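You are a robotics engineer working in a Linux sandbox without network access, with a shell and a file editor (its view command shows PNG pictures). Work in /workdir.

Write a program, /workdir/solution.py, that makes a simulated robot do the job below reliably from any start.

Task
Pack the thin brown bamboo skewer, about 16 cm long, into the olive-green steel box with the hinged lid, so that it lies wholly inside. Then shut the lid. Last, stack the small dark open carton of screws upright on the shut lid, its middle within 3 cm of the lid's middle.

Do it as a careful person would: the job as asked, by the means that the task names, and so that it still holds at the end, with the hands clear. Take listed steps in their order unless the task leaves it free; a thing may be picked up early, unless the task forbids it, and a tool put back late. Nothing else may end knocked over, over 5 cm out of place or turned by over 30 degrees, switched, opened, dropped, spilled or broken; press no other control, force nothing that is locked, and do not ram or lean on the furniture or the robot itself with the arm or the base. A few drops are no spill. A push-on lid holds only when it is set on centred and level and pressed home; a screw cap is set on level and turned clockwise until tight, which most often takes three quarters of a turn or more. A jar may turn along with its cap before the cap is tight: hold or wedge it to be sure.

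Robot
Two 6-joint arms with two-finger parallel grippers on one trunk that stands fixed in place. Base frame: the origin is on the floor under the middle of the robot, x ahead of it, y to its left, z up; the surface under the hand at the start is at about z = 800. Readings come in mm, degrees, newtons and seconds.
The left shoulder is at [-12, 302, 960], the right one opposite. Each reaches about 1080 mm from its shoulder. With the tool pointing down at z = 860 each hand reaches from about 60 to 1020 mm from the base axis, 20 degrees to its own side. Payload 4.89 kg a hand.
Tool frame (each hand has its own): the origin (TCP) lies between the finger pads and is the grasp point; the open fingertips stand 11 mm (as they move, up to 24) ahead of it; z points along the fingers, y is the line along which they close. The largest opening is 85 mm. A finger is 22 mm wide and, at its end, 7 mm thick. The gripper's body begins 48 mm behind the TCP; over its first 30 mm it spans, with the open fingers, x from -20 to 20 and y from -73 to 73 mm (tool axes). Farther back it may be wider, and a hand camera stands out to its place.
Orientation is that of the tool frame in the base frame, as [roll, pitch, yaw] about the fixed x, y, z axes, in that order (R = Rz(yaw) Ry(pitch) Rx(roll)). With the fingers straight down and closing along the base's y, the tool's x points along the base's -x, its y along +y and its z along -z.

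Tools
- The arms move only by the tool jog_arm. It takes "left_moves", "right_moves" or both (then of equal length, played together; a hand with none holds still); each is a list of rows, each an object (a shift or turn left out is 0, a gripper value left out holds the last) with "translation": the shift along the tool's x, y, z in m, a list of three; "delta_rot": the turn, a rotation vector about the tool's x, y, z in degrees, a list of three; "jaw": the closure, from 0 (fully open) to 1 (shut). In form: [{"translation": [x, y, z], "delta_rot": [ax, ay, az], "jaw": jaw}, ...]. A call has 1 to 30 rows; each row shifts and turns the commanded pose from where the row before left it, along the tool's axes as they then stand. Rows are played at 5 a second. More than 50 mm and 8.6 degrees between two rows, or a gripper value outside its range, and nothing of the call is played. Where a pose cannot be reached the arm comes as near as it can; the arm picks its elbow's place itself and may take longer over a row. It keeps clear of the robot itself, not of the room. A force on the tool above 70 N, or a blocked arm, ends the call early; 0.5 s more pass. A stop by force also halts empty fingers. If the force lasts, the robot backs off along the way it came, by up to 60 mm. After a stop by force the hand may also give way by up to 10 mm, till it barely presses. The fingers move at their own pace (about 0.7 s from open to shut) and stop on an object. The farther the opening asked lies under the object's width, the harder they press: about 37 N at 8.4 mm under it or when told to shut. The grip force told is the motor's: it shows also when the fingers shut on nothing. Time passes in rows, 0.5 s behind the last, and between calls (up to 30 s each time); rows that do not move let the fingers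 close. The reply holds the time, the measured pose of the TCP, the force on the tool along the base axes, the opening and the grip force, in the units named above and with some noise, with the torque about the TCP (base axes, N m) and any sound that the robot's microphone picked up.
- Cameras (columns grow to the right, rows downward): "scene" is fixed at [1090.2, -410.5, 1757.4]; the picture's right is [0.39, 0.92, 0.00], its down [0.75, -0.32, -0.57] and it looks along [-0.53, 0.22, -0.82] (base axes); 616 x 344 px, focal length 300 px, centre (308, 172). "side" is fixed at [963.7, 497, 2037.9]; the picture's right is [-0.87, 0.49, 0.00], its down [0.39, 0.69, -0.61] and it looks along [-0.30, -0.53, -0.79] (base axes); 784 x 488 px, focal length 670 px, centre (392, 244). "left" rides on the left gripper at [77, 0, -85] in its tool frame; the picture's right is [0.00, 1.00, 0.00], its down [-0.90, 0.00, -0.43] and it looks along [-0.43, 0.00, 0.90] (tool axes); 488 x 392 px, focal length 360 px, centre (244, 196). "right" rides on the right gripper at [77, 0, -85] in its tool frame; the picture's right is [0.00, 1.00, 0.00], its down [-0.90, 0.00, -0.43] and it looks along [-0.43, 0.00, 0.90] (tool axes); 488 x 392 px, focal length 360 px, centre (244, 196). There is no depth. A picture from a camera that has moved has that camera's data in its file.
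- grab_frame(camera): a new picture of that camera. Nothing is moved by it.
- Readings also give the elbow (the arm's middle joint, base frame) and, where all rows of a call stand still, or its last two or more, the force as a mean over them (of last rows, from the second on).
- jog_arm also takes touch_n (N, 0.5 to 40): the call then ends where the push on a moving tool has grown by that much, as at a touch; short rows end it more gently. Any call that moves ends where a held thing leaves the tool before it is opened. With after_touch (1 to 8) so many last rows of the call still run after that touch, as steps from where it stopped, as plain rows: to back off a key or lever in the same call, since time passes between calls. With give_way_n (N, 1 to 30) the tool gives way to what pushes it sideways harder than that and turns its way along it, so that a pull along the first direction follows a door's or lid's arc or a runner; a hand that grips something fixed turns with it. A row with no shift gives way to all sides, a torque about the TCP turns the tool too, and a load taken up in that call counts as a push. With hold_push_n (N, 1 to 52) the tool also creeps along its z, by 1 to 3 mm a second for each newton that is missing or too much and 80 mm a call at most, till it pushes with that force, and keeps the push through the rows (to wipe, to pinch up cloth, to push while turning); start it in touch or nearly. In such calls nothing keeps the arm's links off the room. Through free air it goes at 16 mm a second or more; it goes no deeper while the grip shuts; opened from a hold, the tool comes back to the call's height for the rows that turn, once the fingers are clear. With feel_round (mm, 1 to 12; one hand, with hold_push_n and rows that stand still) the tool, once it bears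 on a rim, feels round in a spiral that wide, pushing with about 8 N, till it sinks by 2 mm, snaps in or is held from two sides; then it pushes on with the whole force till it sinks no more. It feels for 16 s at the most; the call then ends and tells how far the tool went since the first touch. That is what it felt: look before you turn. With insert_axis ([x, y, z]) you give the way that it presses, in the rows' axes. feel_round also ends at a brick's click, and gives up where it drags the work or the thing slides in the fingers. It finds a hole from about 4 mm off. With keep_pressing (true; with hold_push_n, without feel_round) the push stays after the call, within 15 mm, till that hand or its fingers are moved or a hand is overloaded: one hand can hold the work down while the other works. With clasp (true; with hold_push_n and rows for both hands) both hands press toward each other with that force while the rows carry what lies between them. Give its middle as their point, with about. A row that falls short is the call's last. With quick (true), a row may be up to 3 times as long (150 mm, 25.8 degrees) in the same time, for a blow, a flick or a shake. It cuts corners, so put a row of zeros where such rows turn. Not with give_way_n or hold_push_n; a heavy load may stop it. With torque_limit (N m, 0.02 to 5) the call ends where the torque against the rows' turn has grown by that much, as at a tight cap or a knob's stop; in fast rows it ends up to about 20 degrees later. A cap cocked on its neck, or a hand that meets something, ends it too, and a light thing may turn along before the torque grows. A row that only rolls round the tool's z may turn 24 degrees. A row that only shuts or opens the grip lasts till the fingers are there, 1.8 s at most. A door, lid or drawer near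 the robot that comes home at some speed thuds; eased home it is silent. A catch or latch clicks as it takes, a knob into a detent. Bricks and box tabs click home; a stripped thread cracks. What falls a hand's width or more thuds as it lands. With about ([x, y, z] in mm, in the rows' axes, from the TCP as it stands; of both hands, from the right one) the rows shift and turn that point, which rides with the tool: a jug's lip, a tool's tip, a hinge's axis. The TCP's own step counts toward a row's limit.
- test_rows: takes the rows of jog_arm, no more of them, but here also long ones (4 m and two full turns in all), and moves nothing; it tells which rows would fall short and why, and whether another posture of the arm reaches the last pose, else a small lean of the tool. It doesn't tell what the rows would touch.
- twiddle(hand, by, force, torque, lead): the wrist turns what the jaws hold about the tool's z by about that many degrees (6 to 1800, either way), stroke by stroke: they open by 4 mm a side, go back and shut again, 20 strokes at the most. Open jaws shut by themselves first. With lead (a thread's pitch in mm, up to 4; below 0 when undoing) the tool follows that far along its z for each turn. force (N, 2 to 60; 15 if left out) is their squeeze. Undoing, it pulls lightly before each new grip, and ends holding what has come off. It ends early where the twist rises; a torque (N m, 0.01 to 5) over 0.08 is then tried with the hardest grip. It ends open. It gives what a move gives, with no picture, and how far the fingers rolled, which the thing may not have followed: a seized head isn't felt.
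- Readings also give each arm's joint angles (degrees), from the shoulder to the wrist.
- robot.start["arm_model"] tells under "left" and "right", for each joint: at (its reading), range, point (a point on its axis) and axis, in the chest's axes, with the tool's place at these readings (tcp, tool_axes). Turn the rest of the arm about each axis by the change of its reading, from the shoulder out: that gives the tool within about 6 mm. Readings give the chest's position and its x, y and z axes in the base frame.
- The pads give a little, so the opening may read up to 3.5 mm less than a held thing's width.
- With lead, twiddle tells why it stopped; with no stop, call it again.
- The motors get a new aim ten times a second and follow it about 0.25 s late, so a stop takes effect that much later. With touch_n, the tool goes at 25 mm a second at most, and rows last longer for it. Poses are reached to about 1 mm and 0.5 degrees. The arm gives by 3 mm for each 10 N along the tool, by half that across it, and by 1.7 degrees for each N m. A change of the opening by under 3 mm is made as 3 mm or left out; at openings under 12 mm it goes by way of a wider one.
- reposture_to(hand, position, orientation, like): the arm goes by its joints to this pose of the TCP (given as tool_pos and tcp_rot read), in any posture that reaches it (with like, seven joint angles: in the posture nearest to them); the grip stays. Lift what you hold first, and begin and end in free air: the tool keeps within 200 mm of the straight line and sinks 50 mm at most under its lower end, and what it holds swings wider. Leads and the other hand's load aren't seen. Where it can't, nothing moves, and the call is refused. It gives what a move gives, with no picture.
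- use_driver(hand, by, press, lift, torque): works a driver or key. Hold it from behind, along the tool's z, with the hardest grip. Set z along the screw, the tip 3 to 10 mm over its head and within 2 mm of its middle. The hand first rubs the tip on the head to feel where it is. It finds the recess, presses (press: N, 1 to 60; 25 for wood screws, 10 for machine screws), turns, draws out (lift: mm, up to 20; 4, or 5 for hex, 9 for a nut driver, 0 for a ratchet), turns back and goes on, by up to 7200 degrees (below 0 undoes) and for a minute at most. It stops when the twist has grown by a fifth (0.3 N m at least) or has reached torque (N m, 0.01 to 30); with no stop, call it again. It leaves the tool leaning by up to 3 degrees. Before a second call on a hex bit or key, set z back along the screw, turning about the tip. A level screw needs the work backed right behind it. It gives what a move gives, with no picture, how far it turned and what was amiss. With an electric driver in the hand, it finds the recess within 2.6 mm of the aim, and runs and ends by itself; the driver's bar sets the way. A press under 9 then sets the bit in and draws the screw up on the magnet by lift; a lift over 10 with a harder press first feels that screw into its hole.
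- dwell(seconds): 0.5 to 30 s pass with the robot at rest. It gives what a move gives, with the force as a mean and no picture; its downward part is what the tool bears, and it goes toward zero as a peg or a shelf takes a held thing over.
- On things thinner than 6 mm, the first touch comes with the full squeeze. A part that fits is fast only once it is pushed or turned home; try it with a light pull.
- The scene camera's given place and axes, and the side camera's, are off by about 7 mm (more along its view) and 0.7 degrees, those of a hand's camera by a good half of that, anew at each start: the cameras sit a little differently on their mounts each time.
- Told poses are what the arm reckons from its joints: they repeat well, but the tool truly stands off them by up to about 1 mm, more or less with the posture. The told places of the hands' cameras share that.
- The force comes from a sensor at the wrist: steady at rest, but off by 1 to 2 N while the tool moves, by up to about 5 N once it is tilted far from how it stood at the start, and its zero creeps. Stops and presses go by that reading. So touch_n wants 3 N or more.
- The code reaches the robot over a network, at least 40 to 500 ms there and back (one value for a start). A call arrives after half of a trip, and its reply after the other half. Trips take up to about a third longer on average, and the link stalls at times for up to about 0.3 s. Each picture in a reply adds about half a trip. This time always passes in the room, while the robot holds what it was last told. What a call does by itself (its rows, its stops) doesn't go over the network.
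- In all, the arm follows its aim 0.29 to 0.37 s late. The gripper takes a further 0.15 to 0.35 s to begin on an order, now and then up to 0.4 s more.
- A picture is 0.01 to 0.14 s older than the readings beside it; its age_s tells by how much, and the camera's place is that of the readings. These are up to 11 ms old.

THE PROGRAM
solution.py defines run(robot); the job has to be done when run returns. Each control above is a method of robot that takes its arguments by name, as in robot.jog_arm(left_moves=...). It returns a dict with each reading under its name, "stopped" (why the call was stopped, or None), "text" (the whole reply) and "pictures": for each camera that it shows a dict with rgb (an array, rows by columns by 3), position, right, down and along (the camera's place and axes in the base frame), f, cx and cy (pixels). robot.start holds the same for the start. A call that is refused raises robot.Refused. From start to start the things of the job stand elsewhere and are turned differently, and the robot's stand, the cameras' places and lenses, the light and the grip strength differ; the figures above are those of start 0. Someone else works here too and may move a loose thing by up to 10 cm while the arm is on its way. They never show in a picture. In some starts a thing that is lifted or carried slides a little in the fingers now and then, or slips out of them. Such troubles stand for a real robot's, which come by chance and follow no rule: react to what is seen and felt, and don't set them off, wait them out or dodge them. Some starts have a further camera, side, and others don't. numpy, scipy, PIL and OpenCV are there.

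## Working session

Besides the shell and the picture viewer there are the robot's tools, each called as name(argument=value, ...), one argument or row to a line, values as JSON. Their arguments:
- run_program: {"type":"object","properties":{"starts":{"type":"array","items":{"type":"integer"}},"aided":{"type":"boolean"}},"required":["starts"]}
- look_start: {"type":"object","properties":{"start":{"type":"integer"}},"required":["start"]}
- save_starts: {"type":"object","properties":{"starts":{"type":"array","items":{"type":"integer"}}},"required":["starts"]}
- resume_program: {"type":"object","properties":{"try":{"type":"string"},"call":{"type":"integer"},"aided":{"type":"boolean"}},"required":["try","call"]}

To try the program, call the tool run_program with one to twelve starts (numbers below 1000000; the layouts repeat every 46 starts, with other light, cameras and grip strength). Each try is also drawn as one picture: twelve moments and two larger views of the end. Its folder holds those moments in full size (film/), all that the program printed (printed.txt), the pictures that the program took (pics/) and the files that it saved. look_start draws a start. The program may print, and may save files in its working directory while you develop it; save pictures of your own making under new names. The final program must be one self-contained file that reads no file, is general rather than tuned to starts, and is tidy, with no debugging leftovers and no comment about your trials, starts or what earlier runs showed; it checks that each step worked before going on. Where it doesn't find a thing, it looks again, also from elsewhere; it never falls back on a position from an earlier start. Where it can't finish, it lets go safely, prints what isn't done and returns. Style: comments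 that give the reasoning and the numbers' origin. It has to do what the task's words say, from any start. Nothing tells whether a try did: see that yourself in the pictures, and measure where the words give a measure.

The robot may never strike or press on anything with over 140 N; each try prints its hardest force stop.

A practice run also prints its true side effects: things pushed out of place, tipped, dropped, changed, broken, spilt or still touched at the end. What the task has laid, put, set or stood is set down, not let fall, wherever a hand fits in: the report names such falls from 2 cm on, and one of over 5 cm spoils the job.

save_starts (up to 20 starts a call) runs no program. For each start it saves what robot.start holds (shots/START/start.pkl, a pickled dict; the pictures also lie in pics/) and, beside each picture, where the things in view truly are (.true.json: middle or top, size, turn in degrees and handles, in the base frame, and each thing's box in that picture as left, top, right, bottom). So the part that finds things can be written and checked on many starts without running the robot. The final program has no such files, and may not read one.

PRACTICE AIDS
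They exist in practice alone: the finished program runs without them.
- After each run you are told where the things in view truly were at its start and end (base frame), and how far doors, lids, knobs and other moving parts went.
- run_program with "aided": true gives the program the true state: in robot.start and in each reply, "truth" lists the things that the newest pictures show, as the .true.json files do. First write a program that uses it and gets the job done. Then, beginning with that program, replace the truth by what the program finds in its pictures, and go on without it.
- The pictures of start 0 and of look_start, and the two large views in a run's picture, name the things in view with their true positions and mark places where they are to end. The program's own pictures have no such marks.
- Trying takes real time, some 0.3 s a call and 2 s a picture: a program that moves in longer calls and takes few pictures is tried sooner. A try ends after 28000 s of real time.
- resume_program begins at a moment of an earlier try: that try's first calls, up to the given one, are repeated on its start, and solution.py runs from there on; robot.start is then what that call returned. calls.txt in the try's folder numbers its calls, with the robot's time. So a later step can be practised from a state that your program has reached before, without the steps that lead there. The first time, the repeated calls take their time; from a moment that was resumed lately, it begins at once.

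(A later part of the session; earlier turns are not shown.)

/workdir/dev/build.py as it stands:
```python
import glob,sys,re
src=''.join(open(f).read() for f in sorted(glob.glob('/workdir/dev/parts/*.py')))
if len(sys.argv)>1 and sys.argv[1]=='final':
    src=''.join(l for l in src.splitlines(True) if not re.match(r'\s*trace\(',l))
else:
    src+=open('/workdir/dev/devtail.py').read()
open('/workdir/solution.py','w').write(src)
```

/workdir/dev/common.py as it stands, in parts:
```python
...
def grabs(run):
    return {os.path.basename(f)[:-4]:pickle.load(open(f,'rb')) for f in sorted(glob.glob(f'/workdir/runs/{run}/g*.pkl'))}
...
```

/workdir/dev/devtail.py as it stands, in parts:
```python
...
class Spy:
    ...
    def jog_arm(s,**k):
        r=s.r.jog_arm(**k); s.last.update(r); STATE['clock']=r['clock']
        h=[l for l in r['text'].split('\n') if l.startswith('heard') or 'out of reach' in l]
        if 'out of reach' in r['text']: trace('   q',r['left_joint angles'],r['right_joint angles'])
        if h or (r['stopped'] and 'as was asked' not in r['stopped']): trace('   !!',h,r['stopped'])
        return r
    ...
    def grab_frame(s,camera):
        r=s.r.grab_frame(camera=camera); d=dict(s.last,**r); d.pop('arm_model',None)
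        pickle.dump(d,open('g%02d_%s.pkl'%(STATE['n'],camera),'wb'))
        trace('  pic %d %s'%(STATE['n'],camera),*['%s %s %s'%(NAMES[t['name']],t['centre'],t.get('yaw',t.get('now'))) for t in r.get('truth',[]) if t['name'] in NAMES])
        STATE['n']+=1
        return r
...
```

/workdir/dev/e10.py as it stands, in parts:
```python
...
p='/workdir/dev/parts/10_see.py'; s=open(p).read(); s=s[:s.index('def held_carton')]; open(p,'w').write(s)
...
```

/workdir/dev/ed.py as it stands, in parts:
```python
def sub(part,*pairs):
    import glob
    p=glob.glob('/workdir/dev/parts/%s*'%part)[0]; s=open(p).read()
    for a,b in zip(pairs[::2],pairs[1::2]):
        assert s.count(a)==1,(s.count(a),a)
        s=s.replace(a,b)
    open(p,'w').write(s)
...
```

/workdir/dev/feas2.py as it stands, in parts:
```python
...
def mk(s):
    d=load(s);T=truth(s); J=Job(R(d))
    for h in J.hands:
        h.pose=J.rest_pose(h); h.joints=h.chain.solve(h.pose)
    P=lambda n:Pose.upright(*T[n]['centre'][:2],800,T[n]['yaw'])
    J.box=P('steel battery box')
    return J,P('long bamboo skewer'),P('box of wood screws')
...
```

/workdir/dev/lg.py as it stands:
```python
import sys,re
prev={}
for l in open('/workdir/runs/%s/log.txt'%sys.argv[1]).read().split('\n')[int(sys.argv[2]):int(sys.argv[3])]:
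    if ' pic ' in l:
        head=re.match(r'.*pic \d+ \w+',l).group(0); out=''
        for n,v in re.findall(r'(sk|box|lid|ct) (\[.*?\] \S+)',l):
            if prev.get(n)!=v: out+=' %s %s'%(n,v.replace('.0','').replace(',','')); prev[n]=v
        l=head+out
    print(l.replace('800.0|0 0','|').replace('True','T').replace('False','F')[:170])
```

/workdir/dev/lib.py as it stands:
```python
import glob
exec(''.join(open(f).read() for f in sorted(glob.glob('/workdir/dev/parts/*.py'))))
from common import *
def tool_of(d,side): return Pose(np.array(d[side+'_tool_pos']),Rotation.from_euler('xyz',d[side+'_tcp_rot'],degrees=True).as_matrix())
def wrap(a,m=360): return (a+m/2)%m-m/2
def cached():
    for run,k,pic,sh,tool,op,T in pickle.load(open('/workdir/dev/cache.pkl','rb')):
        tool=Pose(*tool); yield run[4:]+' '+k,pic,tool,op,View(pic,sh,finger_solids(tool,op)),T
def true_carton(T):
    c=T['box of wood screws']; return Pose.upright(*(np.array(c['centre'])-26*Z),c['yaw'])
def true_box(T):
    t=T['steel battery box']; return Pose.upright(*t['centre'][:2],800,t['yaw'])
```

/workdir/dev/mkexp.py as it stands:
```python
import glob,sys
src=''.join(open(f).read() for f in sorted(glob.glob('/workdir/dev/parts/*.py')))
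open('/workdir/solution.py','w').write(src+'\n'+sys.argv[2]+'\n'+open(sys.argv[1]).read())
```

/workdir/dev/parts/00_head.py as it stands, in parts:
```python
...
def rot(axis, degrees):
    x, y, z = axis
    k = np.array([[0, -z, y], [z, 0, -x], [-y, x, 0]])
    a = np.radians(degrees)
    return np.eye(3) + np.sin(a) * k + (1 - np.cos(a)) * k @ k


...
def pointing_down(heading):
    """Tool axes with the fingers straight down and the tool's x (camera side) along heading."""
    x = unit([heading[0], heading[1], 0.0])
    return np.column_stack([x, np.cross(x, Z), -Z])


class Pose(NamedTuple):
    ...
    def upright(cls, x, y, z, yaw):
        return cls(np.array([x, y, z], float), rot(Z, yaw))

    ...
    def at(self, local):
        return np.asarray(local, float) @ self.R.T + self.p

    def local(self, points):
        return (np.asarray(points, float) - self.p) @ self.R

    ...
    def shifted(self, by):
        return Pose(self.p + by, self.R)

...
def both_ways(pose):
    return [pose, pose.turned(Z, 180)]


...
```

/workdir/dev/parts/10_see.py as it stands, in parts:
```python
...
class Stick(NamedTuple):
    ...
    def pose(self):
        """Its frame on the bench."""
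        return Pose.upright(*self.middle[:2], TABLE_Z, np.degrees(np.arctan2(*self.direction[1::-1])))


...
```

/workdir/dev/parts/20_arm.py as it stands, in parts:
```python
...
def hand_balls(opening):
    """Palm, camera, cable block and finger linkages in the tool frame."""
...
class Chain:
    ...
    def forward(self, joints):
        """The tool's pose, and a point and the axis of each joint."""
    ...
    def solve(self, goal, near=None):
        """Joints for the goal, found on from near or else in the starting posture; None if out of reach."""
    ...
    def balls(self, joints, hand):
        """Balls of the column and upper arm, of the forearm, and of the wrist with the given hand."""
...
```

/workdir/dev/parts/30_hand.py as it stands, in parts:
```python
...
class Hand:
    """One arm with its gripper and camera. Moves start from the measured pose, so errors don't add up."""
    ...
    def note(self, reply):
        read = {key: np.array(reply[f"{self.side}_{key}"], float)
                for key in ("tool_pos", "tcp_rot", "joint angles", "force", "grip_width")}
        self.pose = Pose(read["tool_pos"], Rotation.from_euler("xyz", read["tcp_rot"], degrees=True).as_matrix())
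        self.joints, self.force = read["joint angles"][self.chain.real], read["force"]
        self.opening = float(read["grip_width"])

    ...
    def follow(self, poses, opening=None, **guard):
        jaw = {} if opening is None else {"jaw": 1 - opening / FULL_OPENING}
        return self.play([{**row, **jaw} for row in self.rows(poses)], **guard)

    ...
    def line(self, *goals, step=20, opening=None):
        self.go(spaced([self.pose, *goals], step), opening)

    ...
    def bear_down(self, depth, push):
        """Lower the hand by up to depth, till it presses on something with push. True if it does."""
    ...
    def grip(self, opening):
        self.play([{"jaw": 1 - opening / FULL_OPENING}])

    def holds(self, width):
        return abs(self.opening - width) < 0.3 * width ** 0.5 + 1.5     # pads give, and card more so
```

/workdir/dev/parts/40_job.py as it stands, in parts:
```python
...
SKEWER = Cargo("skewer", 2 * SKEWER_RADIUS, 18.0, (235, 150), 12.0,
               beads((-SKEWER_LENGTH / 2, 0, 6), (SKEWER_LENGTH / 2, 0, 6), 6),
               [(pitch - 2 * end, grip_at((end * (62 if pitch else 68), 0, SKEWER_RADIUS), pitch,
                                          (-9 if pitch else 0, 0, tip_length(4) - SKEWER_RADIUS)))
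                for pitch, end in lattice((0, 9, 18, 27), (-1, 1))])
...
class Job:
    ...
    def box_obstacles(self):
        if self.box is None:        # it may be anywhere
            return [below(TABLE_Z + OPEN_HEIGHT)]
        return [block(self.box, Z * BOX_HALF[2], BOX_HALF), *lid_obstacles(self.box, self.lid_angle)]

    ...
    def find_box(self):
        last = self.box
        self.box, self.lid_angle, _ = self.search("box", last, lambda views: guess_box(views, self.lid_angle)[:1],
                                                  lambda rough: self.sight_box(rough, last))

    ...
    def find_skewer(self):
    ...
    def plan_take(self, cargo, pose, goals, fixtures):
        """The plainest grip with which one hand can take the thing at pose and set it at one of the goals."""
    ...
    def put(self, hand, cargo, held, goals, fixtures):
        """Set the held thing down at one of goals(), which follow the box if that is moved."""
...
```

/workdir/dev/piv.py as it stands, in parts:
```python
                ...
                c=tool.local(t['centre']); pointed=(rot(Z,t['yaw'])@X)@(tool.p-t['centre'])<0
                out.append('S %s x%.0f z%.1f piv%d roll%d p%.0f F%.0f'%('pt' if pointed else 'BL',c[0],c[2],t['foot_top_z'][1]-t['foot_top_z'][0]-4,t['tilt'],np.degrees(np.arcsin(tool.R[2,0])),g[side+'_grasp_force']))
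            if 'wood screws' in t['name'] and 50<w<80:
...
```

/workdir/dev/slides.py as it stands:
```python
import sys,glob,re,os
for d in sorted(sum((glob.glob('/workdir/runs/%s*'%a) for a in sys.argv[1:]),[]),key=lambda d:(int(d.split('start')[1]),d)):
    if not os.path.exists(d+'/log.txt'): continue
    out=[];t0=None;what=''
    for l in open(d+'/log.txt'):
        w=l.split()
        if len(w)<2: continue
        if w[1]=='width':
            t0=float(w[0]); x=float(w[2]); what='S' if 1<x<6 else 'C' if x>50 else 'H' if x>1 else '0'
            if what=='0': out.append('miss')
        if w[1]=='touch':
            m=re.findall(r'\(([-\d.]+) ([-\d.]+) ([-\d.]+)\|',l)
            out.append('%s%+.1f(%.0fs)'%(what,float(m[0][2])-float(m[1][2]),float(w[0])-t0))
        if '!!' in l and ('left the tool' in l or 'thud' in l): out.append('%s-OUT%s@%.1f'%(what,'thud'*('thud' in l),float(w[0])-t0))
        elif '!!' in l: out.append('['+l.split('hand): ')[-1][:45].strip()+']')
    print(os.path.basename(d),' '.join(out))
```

resume_program(
  try="021_start25",
  call=28,
  aided=true,
)

```text
start 25: the program ran to its end; ended at 246 s after 85 calls; force stops 0; side effects: skewer was dropped, not set down; screw box was dropped, not set down; long bamboo skewer was let fall 21 cm into its place; picture: runs/028_start25/film.png
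truly, at the start (base frame, mm): long bamboo skewer middle [896.0, -134.0, 802.0], turned -51.0 degrees; steel battery box middle [508.0, 37.0, 842.0], turned 87.0 degrees; battery box lid middle [425.0, 41.0, 949.0], turned to 105.0 degrees (shut 0.0, open 105.0); box of wood screws middle [501.0, -289.0, 826.0], turned -90.0 degrees
truly, at the end (base frame, mm): steel battery box middle [508.0, 36.0, 842.0], turned 88.0 degrees; battery box lid middle [510.0, 36.0, 890.0], turned to -0.0 degrees (shut 0.0, open 105.0); box of wood screws middle [491.0, 37.0, 917.0], turned 87.0 degrees; anticlockwise spare propeller middle [430.0, -560.0, 803.0], turned -96.0 degrees; clockwise spare propeller middle [490.0, -560.0, 803.0], turned -78.0 degrees; marker pen middle [430.0, 760.0, 809.0], turned -80.0 degrees
truly, parts that move: battery box lid turns from 0 (shut) to 105 (open) degrees: 105 at the start, -0 to 105 on the way, -0 at the end; arming switch slides from 0 (shut) to 10 (open) mm: 0 at the start, 0 to 0 on the way, 0 at the end; pitch stick turns from -26 (shut) to 26 (open) degrees: 0 at the start, 0 to 0 on the way, 0 at the end; front left motor turns from 0 (shut) to 360 (open) degrees: -0 at the start, -0 to -0 on the way, -0 at the end; flight camera turns from 0 (shut) to 50 (open) degrees: 17 at the start, 17 to 17 on the way, 17 at the end; radio power switch slides from 0 (shut) to 10 (open) mm: 0 at the start, 0 to 0 on the way, 0 at the end
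Setback: what the hand held has slipped out.
Setback: the carton has slipped out.
Done: the skewer is packed, the lid shut and the carton stacked on it.
```

```bash
cd /workdir/dev; sed -n 36,48p ../runs/027_start24/calls.txt; sed -n 6,14p ../runs/019_start15/calls.txt; cat > e27.py <<'E'
from lib import *
import feas2
J,sk,ct=feas2.mk(15)
h=J.hands[1]
take=Pose(np.array([911.2,7.6,825.9]),Rotation.from_euler('xyz',[180,-9,-50.2],degrees=True).as_matrix())
for dz in (0,20,43):
    q=h.chain.solve(take.shifted(dz*Z+np.array([-6,8,0])*(dz>0)))
    print(dz,q.round(1))
    up,fo,en=h.chain.balls(q,hand_balls(18))
    for n,b in (('upper',up),('fore',fo),('end',en)):
        for o in J.box_obstacles():
            d=o(b[:,:3])-b[:,3]; print('  ',n,d.min().round(1),d.argmin(),len(b),b[d.argmin()].round())
print(h.chain.forward(q)[1].round())
g=grabs('019_start15'); d=g[[k for k in g if k.startswith('g02')][0]]
print(d['left_elbow'],d['left_joint angles'],d['left_tool_pos'])
E
python3 e27.py; ls ../runs/019_start15/film
```

```text
36 75.4 s jog_arm
37 79.6 s jog_arm
38 79.7 s grab_frame
39 83.3 s jog_arm
40 86.5 s jog_arm
41 87.5 s jog_arm
42 88.8 s jog_arm
43 93.5 s jog_arm
44 95.5 s jog_arm
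45 95.6 s grab_frame
46 97.1 s jog_arm
47 97.2 s grab_frame
48 104.8 s jog_arm
6 14.2 s jog_arm
7 19.4 s jog_arm
8 19.6 s grab_frame
9 20.9 s jog_arm
10 22.4 s jog_arm
11 26.3 s jog_arm
12 27.3 s jog_arm
13 28.7 s jog_arm
14 30.1 s jog_arm
0 [ 16.4  75.1  17.5 100.1  85.  146.6]
   upper 147.2 24 29 [ 415.  172. 1070.   58.]
   upper 24.1 24 29 [ 415.  172. 1070.   58.]
   upper 61.3 24 29 [ 415.  172. 1070.   58.]
   fore 220.1 9 16 [ 678.  231. 1059.   42.]
   fore 122.8 9 16 [ 678.  231. 1059.   42.]
   fore 116.1 7 16 [ 627.  246. 1061.   42.]
   end 197.5 5 179 [ 792.   65. 1052.   44.]
   end 127.1 5 179 [ 792.   65. 1052.   44.]
   end 184.0 5 179 [ 792.   65. 1052.   44.]
20 [ 16.   71.1  22.7 101.2  85.  146.2]
   upper 175.1 24 29 [ 408.  176. 1098.   58.]
   upper 50.9 24 29 [ 408.  176. 1098.   58.]
   upper 88.2 24 29 [ 408.  176. 1098.   58.]
   fore 238.8 10 16 [ 695.  230. 1081.   42.]
   fore 135.6 9 16 [ 670.  237. 1082.   42.]
   fore 132.8 7 16 [ 620.  252. 1086.   42.]
   end 208.2 5 179 [ 786.   72. 1072.   44.]
   end 127.1 5 179 [ 786.   72. 1072.   44.]
   end 183.8 5 179 [ 786.   72. 1072.   44.]
43 [ 16.   70.7  20.   98.2  85.  146.2]
   upper 177.5 24 29 [ 408.  177. 1100.   58.]
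   upper 53.3 24 29 [ 408.  177. 1100.   58.]
   upper 90.7 24 29 [ 408.  177. 1100.   58.]
   fore 249.7 9 16 [ 670.  237. 1097.   42.]
   fore 142.4 9 16 [ 670.  237. 1097.   42.]
   fore 140.3 7 16 [ 620.  252. 1098.   42.]
   end 225.7 5 179 [ 785.   72. 1095.   44.]
   end 137.2 5 179 [ 785.   72. 1095.   44.]
   end 193.2 5 179 [ 785.   72. 1095.   44.]
[[  60.  420.  960.]
 [  22.  287.  960.]
 [ 444.  302. 1100.]
 [ 821.  194. 1095.]
 [ 785.   72. 1095.]
 [ 891.   33. 1009.]]
[437.0, 303.0, 1117.0] [16.2, 68.3, 0.0, 24.7, 100.9, 84.8, 146.4] [898.1, 13.6, 870.5]
00_0s.png
01_14s.png
02_26s.png
03_40s.png
04_55s.png
05_67s.png
06_78s.png
07_93s.png
08_106s.png
09_119s.png
10_137s.png
11_154s.png
```

```bash
cd /workdir/dev; cat > exp4.py <<'E'

def trace(*a): pass
def run(robot):
    Hand.view_of=lambda s,r:None
    hand=Hand(robot,'left'); print(hand.pose.p,hand.joints)
    hand.line(hand.pose.shifted(-25*Z),step=5)
    for k in range(14):
        r=robot.jog_arm(left_moves=[{'translation':[0,0,0.002]}]); hand.note(r)
        print(hand.pose.p,hand.force,r['left_wrist_torque'],hand.opening,r['stopped'])
        if np.linalg.norm(hand.force)>15: break
    robot.grab_frame(camera='left')
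E
python3 mkexp.py exp4.py ""
```

```text
(no output)
```

resume_program(
  try="027_start24",
  call=39,
  aided=true,
)

```text
start 24: the program ran to its end; ended at 99 s after 16 calls; force stops 0; side effects: safe box is still touched; picture: runs/029_start24/film.png
truly, at the start (base frame, mm): long bamboo skewer middle [896.0, -34.0, 802.0], turned -51.0 degrees; steel battery box middle [560.0, 40.0, 842.0], turned 13.0 degrees; battery box lid middle [541.0, 121.0, 949.0], turned to 105.0 degrees (shut 0.0, open 105.0); box of wood screws middle [414.0, -209.0, 826.0], turned -90.0 degrees; flight battery middle [685.0, 300.0, 814.0], turned -90.0 degrees; blue battery plug middle [685.0, 171.0, 804.0], turned 0.0 degrees; red lead of the blue battery middle [696.0, 224.0, 804.0]; black lead of the blue battery middle [706.0, 225.0, 803.0]; flight battery middle [590.0, -460.0, 814.0], turned -90.0 degrees; clockwise spare propeller middle [490.0, -460.0, 803.0], turned -78.0 degrees; anticlockwise spare propeller middle [430.0, -460.0, 803.0], turned -96.0 degrees
truly, at the end (base frame, mm): long bamboo skewer middle [897.0, -33.0, 802.0], turned -51.0 degrees; steel battery box middle [560.0, 40.0, 842.0], turned 13.0 degrees; battery box lid middle [541.0, 120.0, 949.0], turned to 105.0 degrees (shut 0.0, open 105.0); box of wood screws middle [414.0, -209.0, 826.0], turned -90.0 degrees; blue battery plug middle [685.0, 171.0, 804.0], turned 0.0 degrees; flight battery middle [685.0, 300.0, 814.0], turned -90.0 degrees; front left propeller middle [859.0, 207.0, 835.0], turned -90.0 degrees; front left motor middle [859.0, 207.0, 827.0], turned to -0.0 degrees (shut 0.0, open 360.0); long aluminium tube middle [908.0, 20.0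, 804.0], turned 146.0 degrees; printed propeller bag middle [893.0, -42.0, 800.0], its own corners [[946.0, -19.0, 800.0], [862.0, 7.0, 800.0], [840.0, -64.0, 800.0], [924.0, -90.0, 800.0]], 100% lying open; steel pushrod middle [856.0, -152.0, 801.0], turned 180.0 degrees; anticlockwise spare propeller middle [430.0, -460.0, 803.0], turned -96.0 degrees; clockwise spare propeller middle [490.0, -460.0, 803.0], turned -78.0 degrees; purple battery plug middle [590.0, -589.0, 804.0], turned 0.0 degrees; red lead of the purple battery middle [601.0, -535.0, 804.0]; black lead of the purple battery middle [611.0, -535.0, 803.0]
truly, parts that move: battery box lid turns from 0 (shut) to 105 (open) degrees: 105 at the start, 105 to 105 on the way, 105 at the end; front left motor turns from 0 (shut) to 360 (open) degrees: -0 at the start, -0 to -0 on the way, -0 at the end; rear left motor turns from 0 (shut) to 360 (open) degrees: 0 at the start, 0 to 0 on the way, 0 at the end; charger mode dial turns from 0 (shut) to 120 (open) degrees: 120 at the start, 120 to 120 on the way, 120 at the end
[628.1  56.  873.5] [  21.1   32.1   89.4  121.8   89.8 -145.2]
[628.   55.8 846.6] [-0.3  0.2  0.4] [-0.03, -0.04, 0.02] 0.0 None
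[628.   55.7 844.6] [-0.1 -0.1  0.4] [0.01, -0.03, 0.01] 0.0 None
[627.9  55.5 842.6] [-0.2  0.   0.2] [0.02, -0.04, 0.01] 0.0 None
[628.1  55.7 840.4] [-0.2  0.4  0.2] [-0.04, -0.04, 0.01] 0.0 None
[627.9  55.5 838.6] [0.  0.4 0.4] [-0.06, -0.01, 0.01] 0.0 None
[628.1  55.5 836.5] [-0.2  0.2  0.4] [-0.04, -0.04, 0.02] 0.0 None
[628.   55.8 834.5] [-0.2  0.4  0.1] [-0.06, -0.04, 0.03] 0.0 None
[627.8  55.7 832.4] [-0.3 -0.2  0.3] [0.02, -0.05, 0.03] 0.0 None
[627.9  55.7 830.5] [0.  0.3 0.5] [-0.02, -0.01, 0.01] 0.0 None
[628.   55.7 828.9] [-0.3 -0.1  1. ] [0.01, -0.06, 0.01] 0.0 None
[628.2  55.7 828.8] [-1.2  0.7  5.5] [0.07, -0.06, 0.04] 0.0 None
[628.3  55.8 828.8] [-2.9  2.   9.7] [-0.14, -0.24, 0.11] 0.0 None
[628.4  55.6 828.9] [-4.3  3.3 13.1] [-0.58, -0.34, -0.47] 0.0 None
[628.6  55.3 828.9] [-3.7  5.9 16.9] [-0.91, -0.32, -0.49] 0.0 None
```

```bash
cd /workdir/dev; tail -2 ../runs/018_start41/calls.txt; tail -3 ../runs/024_start25/calls.txt; echo 'def run(robot): pass' > ../solution.py
```

```text
75 156.6 s grab_frame
76 160.9 s jog_arm
30 56.3 s jog_arm
31 56.4 s grab_frame
32 58.3 s jog_arm
```

resume_program(
  try="018_start41",
  call=45,
)

```text
start 41: the program ran to its end; ended at 92 s after 0 calls; force stops 0; side effects: none; picture: runs/030_start41/film.png
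truly, at the start (base frame, mm): long bamboo skewer middle [846.0, -84.0, 802.0], turned -51.0 degrees; steel battery box middle [400.0, 48.0, 842.0], turned -84.0 degrees; battery box lid middle [483.0, 56.0, 949.0], turned to 105.0 degrees (shut 0.0, open 105.0); box of wood screws middle [460.0, -357.0, 826.0], turned -90.0 degrees
truly, at the end (base frame, mm): long bamboo skewer middle [426.0, 24.0, 806.0], turned -108.0 degrees; steel battery box middle [400.0, 48.0, 842.0], turned -84.0 degrees; battery box lid middle [483.0, 56.0, 949.0], turned to 105.0 degrees (shut 0.0, open 105.0); box of wood screws middle [460.0, -357.0, 826.0], turned -90.0 degrees; blue battery plug middle [635.0, 121.0, 804.0], turned 0.0 degrees; red lead of the blue battery middle [646.0, 174.0, 804.0]; black lead of the blue battery middle [656.0, 175.0, 803.0]; flight battery middle [635.0, 250.0, 814.0], turned -90.0 degrees; front left propeller middle [809.0, 157.0, 835.0], turned -90.0 degrees; front left motor middle [809.0, 157.0, 827.0], turned to -0.0 degrees (shut 0.0, open 360.0); printed servo horn middle [747.0, -156.0, 803.0], turned 180.0 degrees; flight camera middle [818.0, 257.0, 842.0], turned to 17.0 degrees (shut 0.0, open 50.0); long aluminium tube middle [858.0, -30.0, 804.0], turned 146.0 degrees; printed propeller bag middle [841.0, -90.0, 802.0], its own corners [[897.0, -75.0, 804.0], [817.0, -48.0, 814.0], [785.0, -104.0, 805.0], [864.0, -142.0, 800.0]], 100% lying open; quadcopter middle [911.0, 219.0, 883.0], turned 157.0 degrees; anticlockwise spare propeller middle [380.0, -510.0, 803.0], turned -96.0 degrees
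truly, parts that move: battery box lid turns from 0 (shut) to 105 (open) degrees: 105 at the start, 105 to 105 on the way, 105 at the end; front left motor turns from 0 (shut) to 360 (open) degrees: -0 at the start, -0 to -0 on the way, -0 at the end; rear left motor turns from 0 (shut) to 360 (open) degrees: 0 at the start, 0 to 0 on the way, 0 at the end; flight camera turns from 0 (shut) to 50 (open) degrees: 17 at the start, 17 to 17 on the way, 17 at the end
```

```bash
cd /workdir/dev; python3 - <<'E'
from ed import *
sub('30','''    def holds(self, width):
        return abs(self.opening - width) < 0.3 * width ** 0.5 + 1.5     # pads give, and card more so
''','''    def holds(self, width):
        return abs(self.opening - width) < 0.3 * width ** 0.5 + 1.5     # pads give, and card more so
''') if False else None
E
cat ed.py; python3 build.py
```

```text
def sub(part,*pairs):
    import glob
    p=glob.glob('/workdir/dev/parts/%s*'%part)[0]; s=open(p).read()
    for a,b in zip(pairs[::2],pairs[1::2]):
        assert s.count(a)==1,(s.count(a),a)
        s=s.replace(a,b)
    open(p,'w').write(s)
def between(part,a,b,new):
    import glob
    p=glob.glob('/workdir/dev/parts/%s*'%part)[0]; s=open(p).read()
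    assert s.count(a)==1,(s.count(a),a)
    i=s.index(a); j=s.index(b,i+1)
    open(p,'w').write(s[:i]+new+s[j:])
```

resume_program(
  try="024_start25",
  call=31,
  aided=true,
)

```text
start 25: the program ran to its end; ended at 275 s after 97 calls; force stops 0; side effects: none; picture: runs/031_start25/film.png
truly, at the start (base frame, mm): long bamboo skewer middle [896.0, -134.0, 802.0], turned -51.0 degrees; steel battery box middle [508.0, 37.0, 842.0], turned 87.0 degrees; battery box lid middle [425.0, 41.0, 949.0], turned to 105.0 degrees (shut 0.0, open 105.0); box of wood screws middle [501.0, -289.0, 826.0], turned -90.0 degrees
truly, at the end (base frame, mm): long bamboo skewer middle [503.0, 33.0, 806.0], turned 87.0 degrees; steel battery box middle [506.0, 37.0, 842.0], turned 88.0 degrees; battery box lid middle [508.0, 37.0, 890.0], turned to -0.0 degrees (shut 0.0, open 105.0); box of wood screws middle [487.0, 38.0, 917.0], turned -92.0 degrees; anticlockwise spare propeller middle [430.0, -560.0, 803.0], turned -96.0 degrees; clockwise spare propeller middle [490.0, -560.0, 803.0], turned -78.0 degrees; marker pen middle [430.0, 760.0, 809.0], turned -80.0 degrees
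truly, parts that move: battery box lid turns from 0 (shut) to 105 (open) degrees: 105 at the start, -0 to 105 on the way, -0 at the end; tape lock slides from 0 (shut) to 5 (open) mm: 0 at the start, 0 to 0 on the way, 0 at the end; front left motor turns from 0 (shut) to 360 (open) degrees: -0 at the start, -0 to -0 on the way, -0 at the end; tape hook slides from 0 (shut) to 42 (open) mm: -0 at the start, -0 to -0 on the way, -0 at the end; flight camera turns from 0 (shut) to 50 (open) degrees: 17 at the start, 17 to 17 on the way, 17 at the end; front right motor turns from 0 (shut) to 360 (open) degrees: -0 at the start, -0 to -0 on the way, -0 at the end; pitch stick turns from -26 (shut) to 26 (open) degrees: 0 at the start, 0 to 0 on the way, 0 at the end; arming switch slides from 0 (shut) to 10 (open) mm: 0 at the start, 0 to 0 on the way, 0 at the end
Setback: what the hand held has slipped out.
Done: the skewer is packed, the lid shut and the carton stacked on it.
```

```bash
cd /workdir/dev; python3 slides.py 028 031;  python3 lg.py 031_start25 0 24 | cut -c1-150; cat > exp5.py <<'E'

def trace(*a): pass
def run(robot):
    side='left' if robot.start['left_grip_width']<80 else 'right'
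    Hand.view_of=lambda s,r:None
    hand=Hand(robot,side); out=[]
    def tr():
        g=robot.grab_frame(camera=side)
        for t in g.get('truth',[]):
            if t['name']=='long bamboo skewer': out.append('%s z%.0f %.1f/%.1f w%.1f'%(hand.pose.local(t['centre'])[[0,2]].round(1),hand.pose.p[2],*(np.array(t['foot_top_z'])-hand.pose.p[2]),hand.opening))
    try:
        hand.line(hand.pose.shifted(13*Z),step=5)
        A=hand.pose.at([9,0,22]); p0=hand.pose
        def lean(a):
            R=p0.R@rot(Y,a); return Pose(A-R@[9,0,22],R)
        hand.follow([lean(a) for a in np.arange(3,TH+1,3)]); tr()
        hand.line(Pose(p0.p+np.array([-40,-20,145]),p0.R),step=15); tr()
        top=Pose(np.array([511.8,131.9,1062.7]),pointing_down(rot(Z,87.3)@X))
        hand.line(Pose(np.array([800,-150,1063.]),p0.R),top,step=36); tr()
        for k in range(N):
            hand.line(hand.pose.shifted(-30*Z),step=15); tr()
    except Setback as e: out.append('DROP '+str(e))
    print('\n'.join(out))
E
python3 mkexp.py exp5.py "N=6;TH=27"
```

```text
028_start25 C-OUT@3.2 C-OUTthud@19.6 C+6.2(14s)
031_start25 S-OUTthud@8.8 S+2.6(17s) C+0.4(14s)
68.6   pic 0 left sk [898 -143 803] -53 box [508 37 842] 87 lid [425 41 949] 105 ct [501 -289 826] -90
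68.6 box (508.3 35.7 | 87.2) 1.00 105.00
70.8   pic 1 left
70.8 box (508.3 36.4 | 87.4) 1.00 105.00
75.0   pic 2 left
75.0 sticks [[(901.7 -146.4 | -51.7) 150 [T T]]]
75.0 take right (943.9 -199.7 824.8|180 0 -51.7) (68.0 0.0 24.8|180 0 0.0)
92.0   pic 3 right
92.0 last [[(902.8 -147.7 | -52.5) 138.00 [F T]]]
101.2 width 4.10
110.0    !! [heard: thud] stopped in row 19 (right hand): the held thing left the tool; the commanded pose is now the measured one
115.6   pic 4 right sk [753 -13 808] -167
115.6 box (508.7 36.4 | 87.4) 1.00 105.00
120.2   pic 5 right
120.2 sticks [[(751.8 -9.3 | 13.3) 150 [T F]] [(546.2 32.9 | 87.9) 106 [T F]] [(546.2 33.0 | 87.9) 106 [T F]]]
131.2   pic 6 right
131.2 sticks [[(747.4 -12.0 | 12.8) 148 [T T]] [(540.7 54.5 | 84.9) 84 [T F]]]
131.2 take right (681.1 -27.0 824.8|-180 0 -167.2) (68.0 0.0 24.8|180 0 0.0)
140.2   pic 7 right
140.2 last [[(742.1 -14.7 | 13.2) 134.00 [T F]]]
149.1 width 4.10
157.3   pic 8 right sk [510 63 1047] 88
157.3 refit (503.2 34.6 | 86.3) 0.84 105.00
166.3 touch (507.9 101.9 831.4|-180 0 86.5) (507.6 102.5 828.8|180 0 86.3)
```

resume_program(
  try="019_start25",
  call=15,
  aided=true,
)

```text
start 25: the program ran to its end; ended at 39 s after 2 calls; force stops 0; side effects: none; picture: runs/032_start25/film.png
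truly, at the start (base frame, mm): long bamboo skewer middle [896.0, -134.0, 802.0], turned -51.0 degrees; steel battery box middle [508.0, 37.0, 842.0], turned 87.0 degrees; battery box lid middle [425.0, 41.0, 949.0], turned to 105.0 degrees (shut 0.0, open 105.0); box of wood screws middle [501.0, -289.0, 826.0], turned -90.0 degrees
truly, at the end (base frame, mm): long bamboo skewer middle [894.0, -136.0, 802.0], turned -50.0 degrees; steel battery box middle [508.0, 37.0, 842.0], turned 87.0 degrees; battery box lid middle [425.0, 41.0, 949.0], turned to 105.0 degrees (shut 0.0, open 105.0); box of wood screws middle [501.0, -289.0, 826.0], turned -90.0 degrees; printed propeller bag middle [897.0, -138.0, 800.0], its own corners [[949.0, -114.0, 800.0], [865.0, -90.0, 800.0], [844.0, -162.0, 800.0], [929.0, -186.0, 800.0]], 100% lying open; green capacitor middle [972.0, -110.0, 806.0], turned 146.0 degrees; long zip bag middle [987.0, -247.0, 801.0], its own corners [[1011.0, -296.0, 808.0], [1015.0, -198.0, 800.0], [963.0, -196.0, 800.0], [959.0, -296.0, 801.0]], 100% lying open; long aluminium tube middle [908.0, -80.0, 804.0], turned 146.0 degrees; steel pushrod middle [856.0, -252.0, 801.0], turned 180.0 degrees; large zip bag middle [992.0, -63.0, 800.0], its own corners [[912.0, -64.0, 800.0], [1045.0, -123.0, 800.0], [1072.0, -62.0, 800.0], [939.0, -4.0, 801.0]], 100% lying open; tape lock middle [1071.0, -143.0, 817.0], slid to 0.0 (shut 0.0, open 5.0); printed servo horn middle [797.0, -206.0, 803.0], turned 180.0 degrees; wired capacitor middle [1011.0, -33.0, 825.0], turned -176.0 degrees; tape measure middle [1097.0, -158.0, 816.0], turned -151.0 degrees; clear scrap cup middle [998.0, -18.0, 817.0], turned -90.0 degrees; old connector middle [994.0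, -8.0, 805.0], turned 180.0 degrees
truly, parts that move: battery box lid turns from 0 (shut) to 105 (open) degrees: 105 at the start, 105 to 105 on the way, 105 at the end; tape lock slides from 0 (shut) to 5 (open) mm: 0 at the start, 0 to 0 on the way, 0 at the end
DROP what the hand held has slipped out
```

```bash
cd /workdir/dev; cat > exp6.py <<'E'

def trace(*a): pass
def run(robot):
    job=Job(robot)
    def tr(hand):
        return [t for t in robot.grab_frame(camera=hand.side).get('truth',[]) if t['name']=='long bamboo skewer'][0]
    job.find_box(); sk=job.find_skewer()
    goal=Pose.upright(*GOAL,800,90)
    plan=job.plan_take(SKEWER,sk,both_ways(goal),job.box_obstacles())
    hand,held=job.take(SKEWER,*plan); job.put(hand,SKEWER,held,lambda:both_ways(goal),job.box_obstacles)
    R0=hand.pose.R
    for along in ALONGS:
        hand.line(Pose(np.r_[np.array(GOAL)+R0[:2,0]*30,1000],R0),opening=85)
        t=tr(hand); sk=Pose.upright(*t['centre'][:2],800,t['yaw'])      # +x is the blunt end
        ways=both_ways(Pose(sk.at([along,0,24.8]),pointing_down(sk.R[:,0])))
        take=min(ways,key=lambda p:np.linalg.norm(p.R-R0)); s=np.sign(take.R[:,0]@sk.R[:,0]*along)
        hand.line(take.shifted(15*Z),opening=18); hand.bear_down(25,2.0); hand.grip(0)
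        out='along %d w%.1f F%.0f '%(along,hand.opening,robot.grab_frame(camera=hand.side).get(hand.side+'_grasp_force',0))
        try:
            hand.line(hand.pose.shifted(13*Z),step=5)
            A=hand.pose.at([9*s,0,22]); p0=hand.pose
            def lean(a):
                R=p0.R@rot(Y,s*a); return Pose(A-R@[9*s,0,22],R)
            for a in (9,18,27):
                hand.follow([lean(a-6),lean(a-3),lean(a)]); out+=' a%d w%.1f f%.1f'%(a,hand.opening,hand.force[2])
            hand.follow([lean(a) for a in (20,13,6,0)])
            t=tr(hand); out+=' %s %s'%(hand.pose.local(t['centre']).round(1),(np.array(t['foot_top_z'])-hand.pose.p[2]).round(1))
            hand.line(hand.pose.shifted(-11*Z),step=4)
        except Setback as e: out+=' DROP'
        hand.grip(18); print(out)
E
python3 mkexp.py exp6.py "GOAL=(680,-200);ALONGS=(-68,68,-64,64,-57,57,-71,71)"
```

```text
(no output)
```

run_program(
  starts=[22,11],
  aided=true,
)

```text
start 22: the program crashed; ended at 69 s after 40 calls; force stops 0; side effects: none; picture: runs/033_start22/film.png
truly, at the start (base frame, mm): long bamboo skewer middle [896.0, -34.0, 802.0], turned -51.0 degrees; steel battery box middle [491.0, 230.0, 842.0], turned -74.0 degrees; battery box lid middle [571.0, 252.0, 949.0], turned to 105.0 degrees (shut 0.0, open 105.0); box of wood screws middle [491.0, -143.0, 826.0], turned -90.0 degrees; flight battery middle [685.0, 300.0, 814.0], turned -90.0 degrees
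truly, at the end (base frame, mm): long bamboo skewer middle [682.0, -200.0, 802.0], turned -90.0 degrees; steel battery box middle [491.0, 230.0, 842.0], turned -74.0 degrees; battery box lid middle [571.0, 252.0, 949.0], turned to 105.0 degrees (shut 0.0, open 105.0); box of wood screws middle [491.0, -143.0, 826.0], turned -90.0 degrees; printed servo horn middle [797.0, -106.0, 803.0], turned 180.0 degrees; steel pushrod middle [856.0, -152.0, 801.0], turned 180.0 degrees; flight battery middle [690.0, -460.0, 814.0], turned -90.0 degrees; flight battery middle [590.0, -460.0, 814.0], turned -90.0 degrees; charger go key middle [822.0, -500.0, 855.0], slid to -0.0 (shut 0.0, open 2.0); clockwise spare propeller middle [490.0, -460.0, 803.0], turned -78.0 degrees; red lead of the green battery middle [701.0, -536.0, 804.0]; black lead of the green battery middle [711.0, -535.0, 803.0]; thin red power lead middle [969.0, -242.0, 802.0]; black lead of the purple battery middle [611.0, -535.0, 803.0]; red lead of the purple battery middle [601.0, -535.0, 804.0]; printed propeller bag middle [893.0, -41.0, 800.0], its own corners [[947.0, -20.0, 800.0], [863.0, 9.0, 800.0], [839.0, -63.0, 800.0], [923.0, -91.0, 800.0]], 100% lying open
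truly, parts that move: battery box lid turns from 0 (shut) to 105 (open) degrees: 105 at the start, 105 to 105 on the way, 105 at the end; arming switch slides from 0 (shut) to 10 (open) mm: 0 at the start, 0 to 0 on the way, 0 at the end; front left motor turns from 0 (shut) to 360 (open) degrees: -0 at the start, -0 to -0 on the way, -0 at the end; rear left motor turns from 0 (shut) to 360 (open) degrees: 0 at the start, 0 to 0 on the way, 0 at the end; charger go key slides from 0 (shut) to 2 (open) mm: -0 at the start, -0 to -0 on the way, -0 at the end
along -68 w3.9 F0  a9 w3.9 f0.1 a18 w3.9 f0.0 a27 w4.4 f-0.8 [-62.4  -0.3  -5.5] [-28.7  39.3]
Traceback (most recent call last):
  File "solution.py", line 1396, in run
    hand.line(take.shifted(15*Z),opening=18); hand.bear_down(25,2.0); hand.grip(0)
    ~~~~~~~~~^^^^^^^^^^^^^^^^^^^^^^^^^^^^^^^
  File "solution.py", line 735, in line
    self.go(spaced([self.pose, *goals], step), opening)
    ~~~~~~~^^^^^^^^^^^^^^^^^^^^^^^^^^^^^^^^^^^^^^^^^^^^
  File "solution.py", line 732, in go
    raise Setback(f"the {self.side} arm fell short of its goal ({stopped or 'out of reach'})")
<run_path>.Setback: the left arm fell short of its goal (out of reach)

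start 11: the program ran to its end; ended at 251 s after 143 calls; force stops 0; side effects: none; picture: runs/033_start11/film.png
truly, at the start (base frame, mm): long bamboo skewer middle [896.0, -34.0, 802.0], turned -51.0 degrees; steel battery box middle [517.0, -33.0, 842.0], turned 30.0 degrees; battery box lid middle [475.0, 39.0, 949.0], turned to 105.0 degrees (shut 0.0, open 105.0); box of wood screws middle [421.0, -277.0, 826.0], turned -90.0 degrees
truly, at the end (base frame, mm): long bamboo skewer middle [685.0, -196.0, 802.0], turned -89.0 degrees; steel battery box middle [517.0, -33.0, 842.0], turned 30.0 degrees; battery box lid middle [475.0, 39.0, 949.0], turned to 105.0 degrees (shut 0.0, open 105.0); box of wood screws middle [421.0, -277.0, 826.0], turned -90.0 degrees; flight battery middle [690.0, -460.0, 814.0], turned -90.0 degrees; printed servo horn middle [797.0, -106.0, 803.0], turned 180.0 degrees; flight battery middle [590.0, -460.0, 814.0], turned -90.0 degrees; red lead of the green battery middle [701.0, -536.0, 804.0]; black lead of the green battery middle [711.0, -535.0, 803.0]; charger go key middle [822.0, -500.0, 855.0], slid to -0.0 (shut 0.0, open 2.0); clockwise spare propeller middle [490.0, -460.0, 803.0], turned -78.0 degrees; black lead of the purple battery middle [611.0, -535.0, 803.0]; red lead of the purple battery middle [601.0, -535.0, 804.0]; thin red power lead middle [969.0, -242.0, 802.0]; charger end key middle [822.0, -528.0, 855.0], slid to -0.0 (shut 0.0, open 2.0); printed propeller bag middle [893.0, -41.0, 800.0], its own corners [[947.0, -20.0, 800.0], [863.0, 8.0, 800.0], [839.0, -63.0, 800.0], [923.0, -91.0, 800.0]], 100% lying open
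truly, parts that move: battery box lid turns from 0 (shut) to 105 (open) degrees: 105 at the start, 105 to 105 on the way, 105 at the end; front left motor turns from 0 (shut) to 360 (open) degrees: -0 at the start, -0 to -0 on the way, -0 at the end; rear left motor turns from 0 (shut) to 360 (open) degrees: 0 at the start, 0 to 0 on the way, 0 at the end; charger go key slides from 0 (shut) to 2 (open) mm: -0 at the start, -0 to -0 on the way, -0 at the end; charger end key slides from 0 (shut) to 2 (open) mm: -0 at the start, -0 to -0 on the way, -0 at the end
along -68 w3.9 F0  a9 w3.9 f-0.1 a18 w3.9 f0.2 a27 w3.9 f-0.7 [-62.9   0.2  -6.6] [-27.5  39.5]
along 68 w3.9 F0  a9 w3.9 f1.3 a18 w3.9 f1.1 a27 w3.9 f2.5 [62.5  0.6 -6.8] [-27.5  39.5]
along -64 w3.9 F0  a9 w3.9 f-0.2 a18 w3.9 f-0.2 a27 w3.9 f-0.7 [-58.5   0.3  -3.4] [-29.7  37.3]
along 64 w3.9 F0  a9 w3.9 f1.5 a18 w3.9 f1.1 a27 w3.9 f1.4 [57.2  0.2 -3.5] [-32.3  38.7]
along -57 w3.9 F0  a9 w3.9 f0.0 a18 w3.9 f0.3 a27 w3.9 f-0.1 [-52.4   0.6   1.5] [-36.6  34.4]
along 57 w3.9 F0  a9 w3.9 f1.2 a18 w3.9 f1.4 a27 w3.9 f1.8 [53.5  0.1  0.3] [-35.8  34.2]
along -71 w3.9 F0  a9 w3.9 f0.3 a18 w3.9 f0.1 a27 w3.9 f0.1 [-65.9   1.1  -6.1] [-27.8  41.2]
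along 71 w3.9 F0  a9 w3.9 f0.7 a18 w3.9 f1.0 a27 w3.9 f2.1 [66.1  0.8 -5.8] [-30.7  41.3]
```

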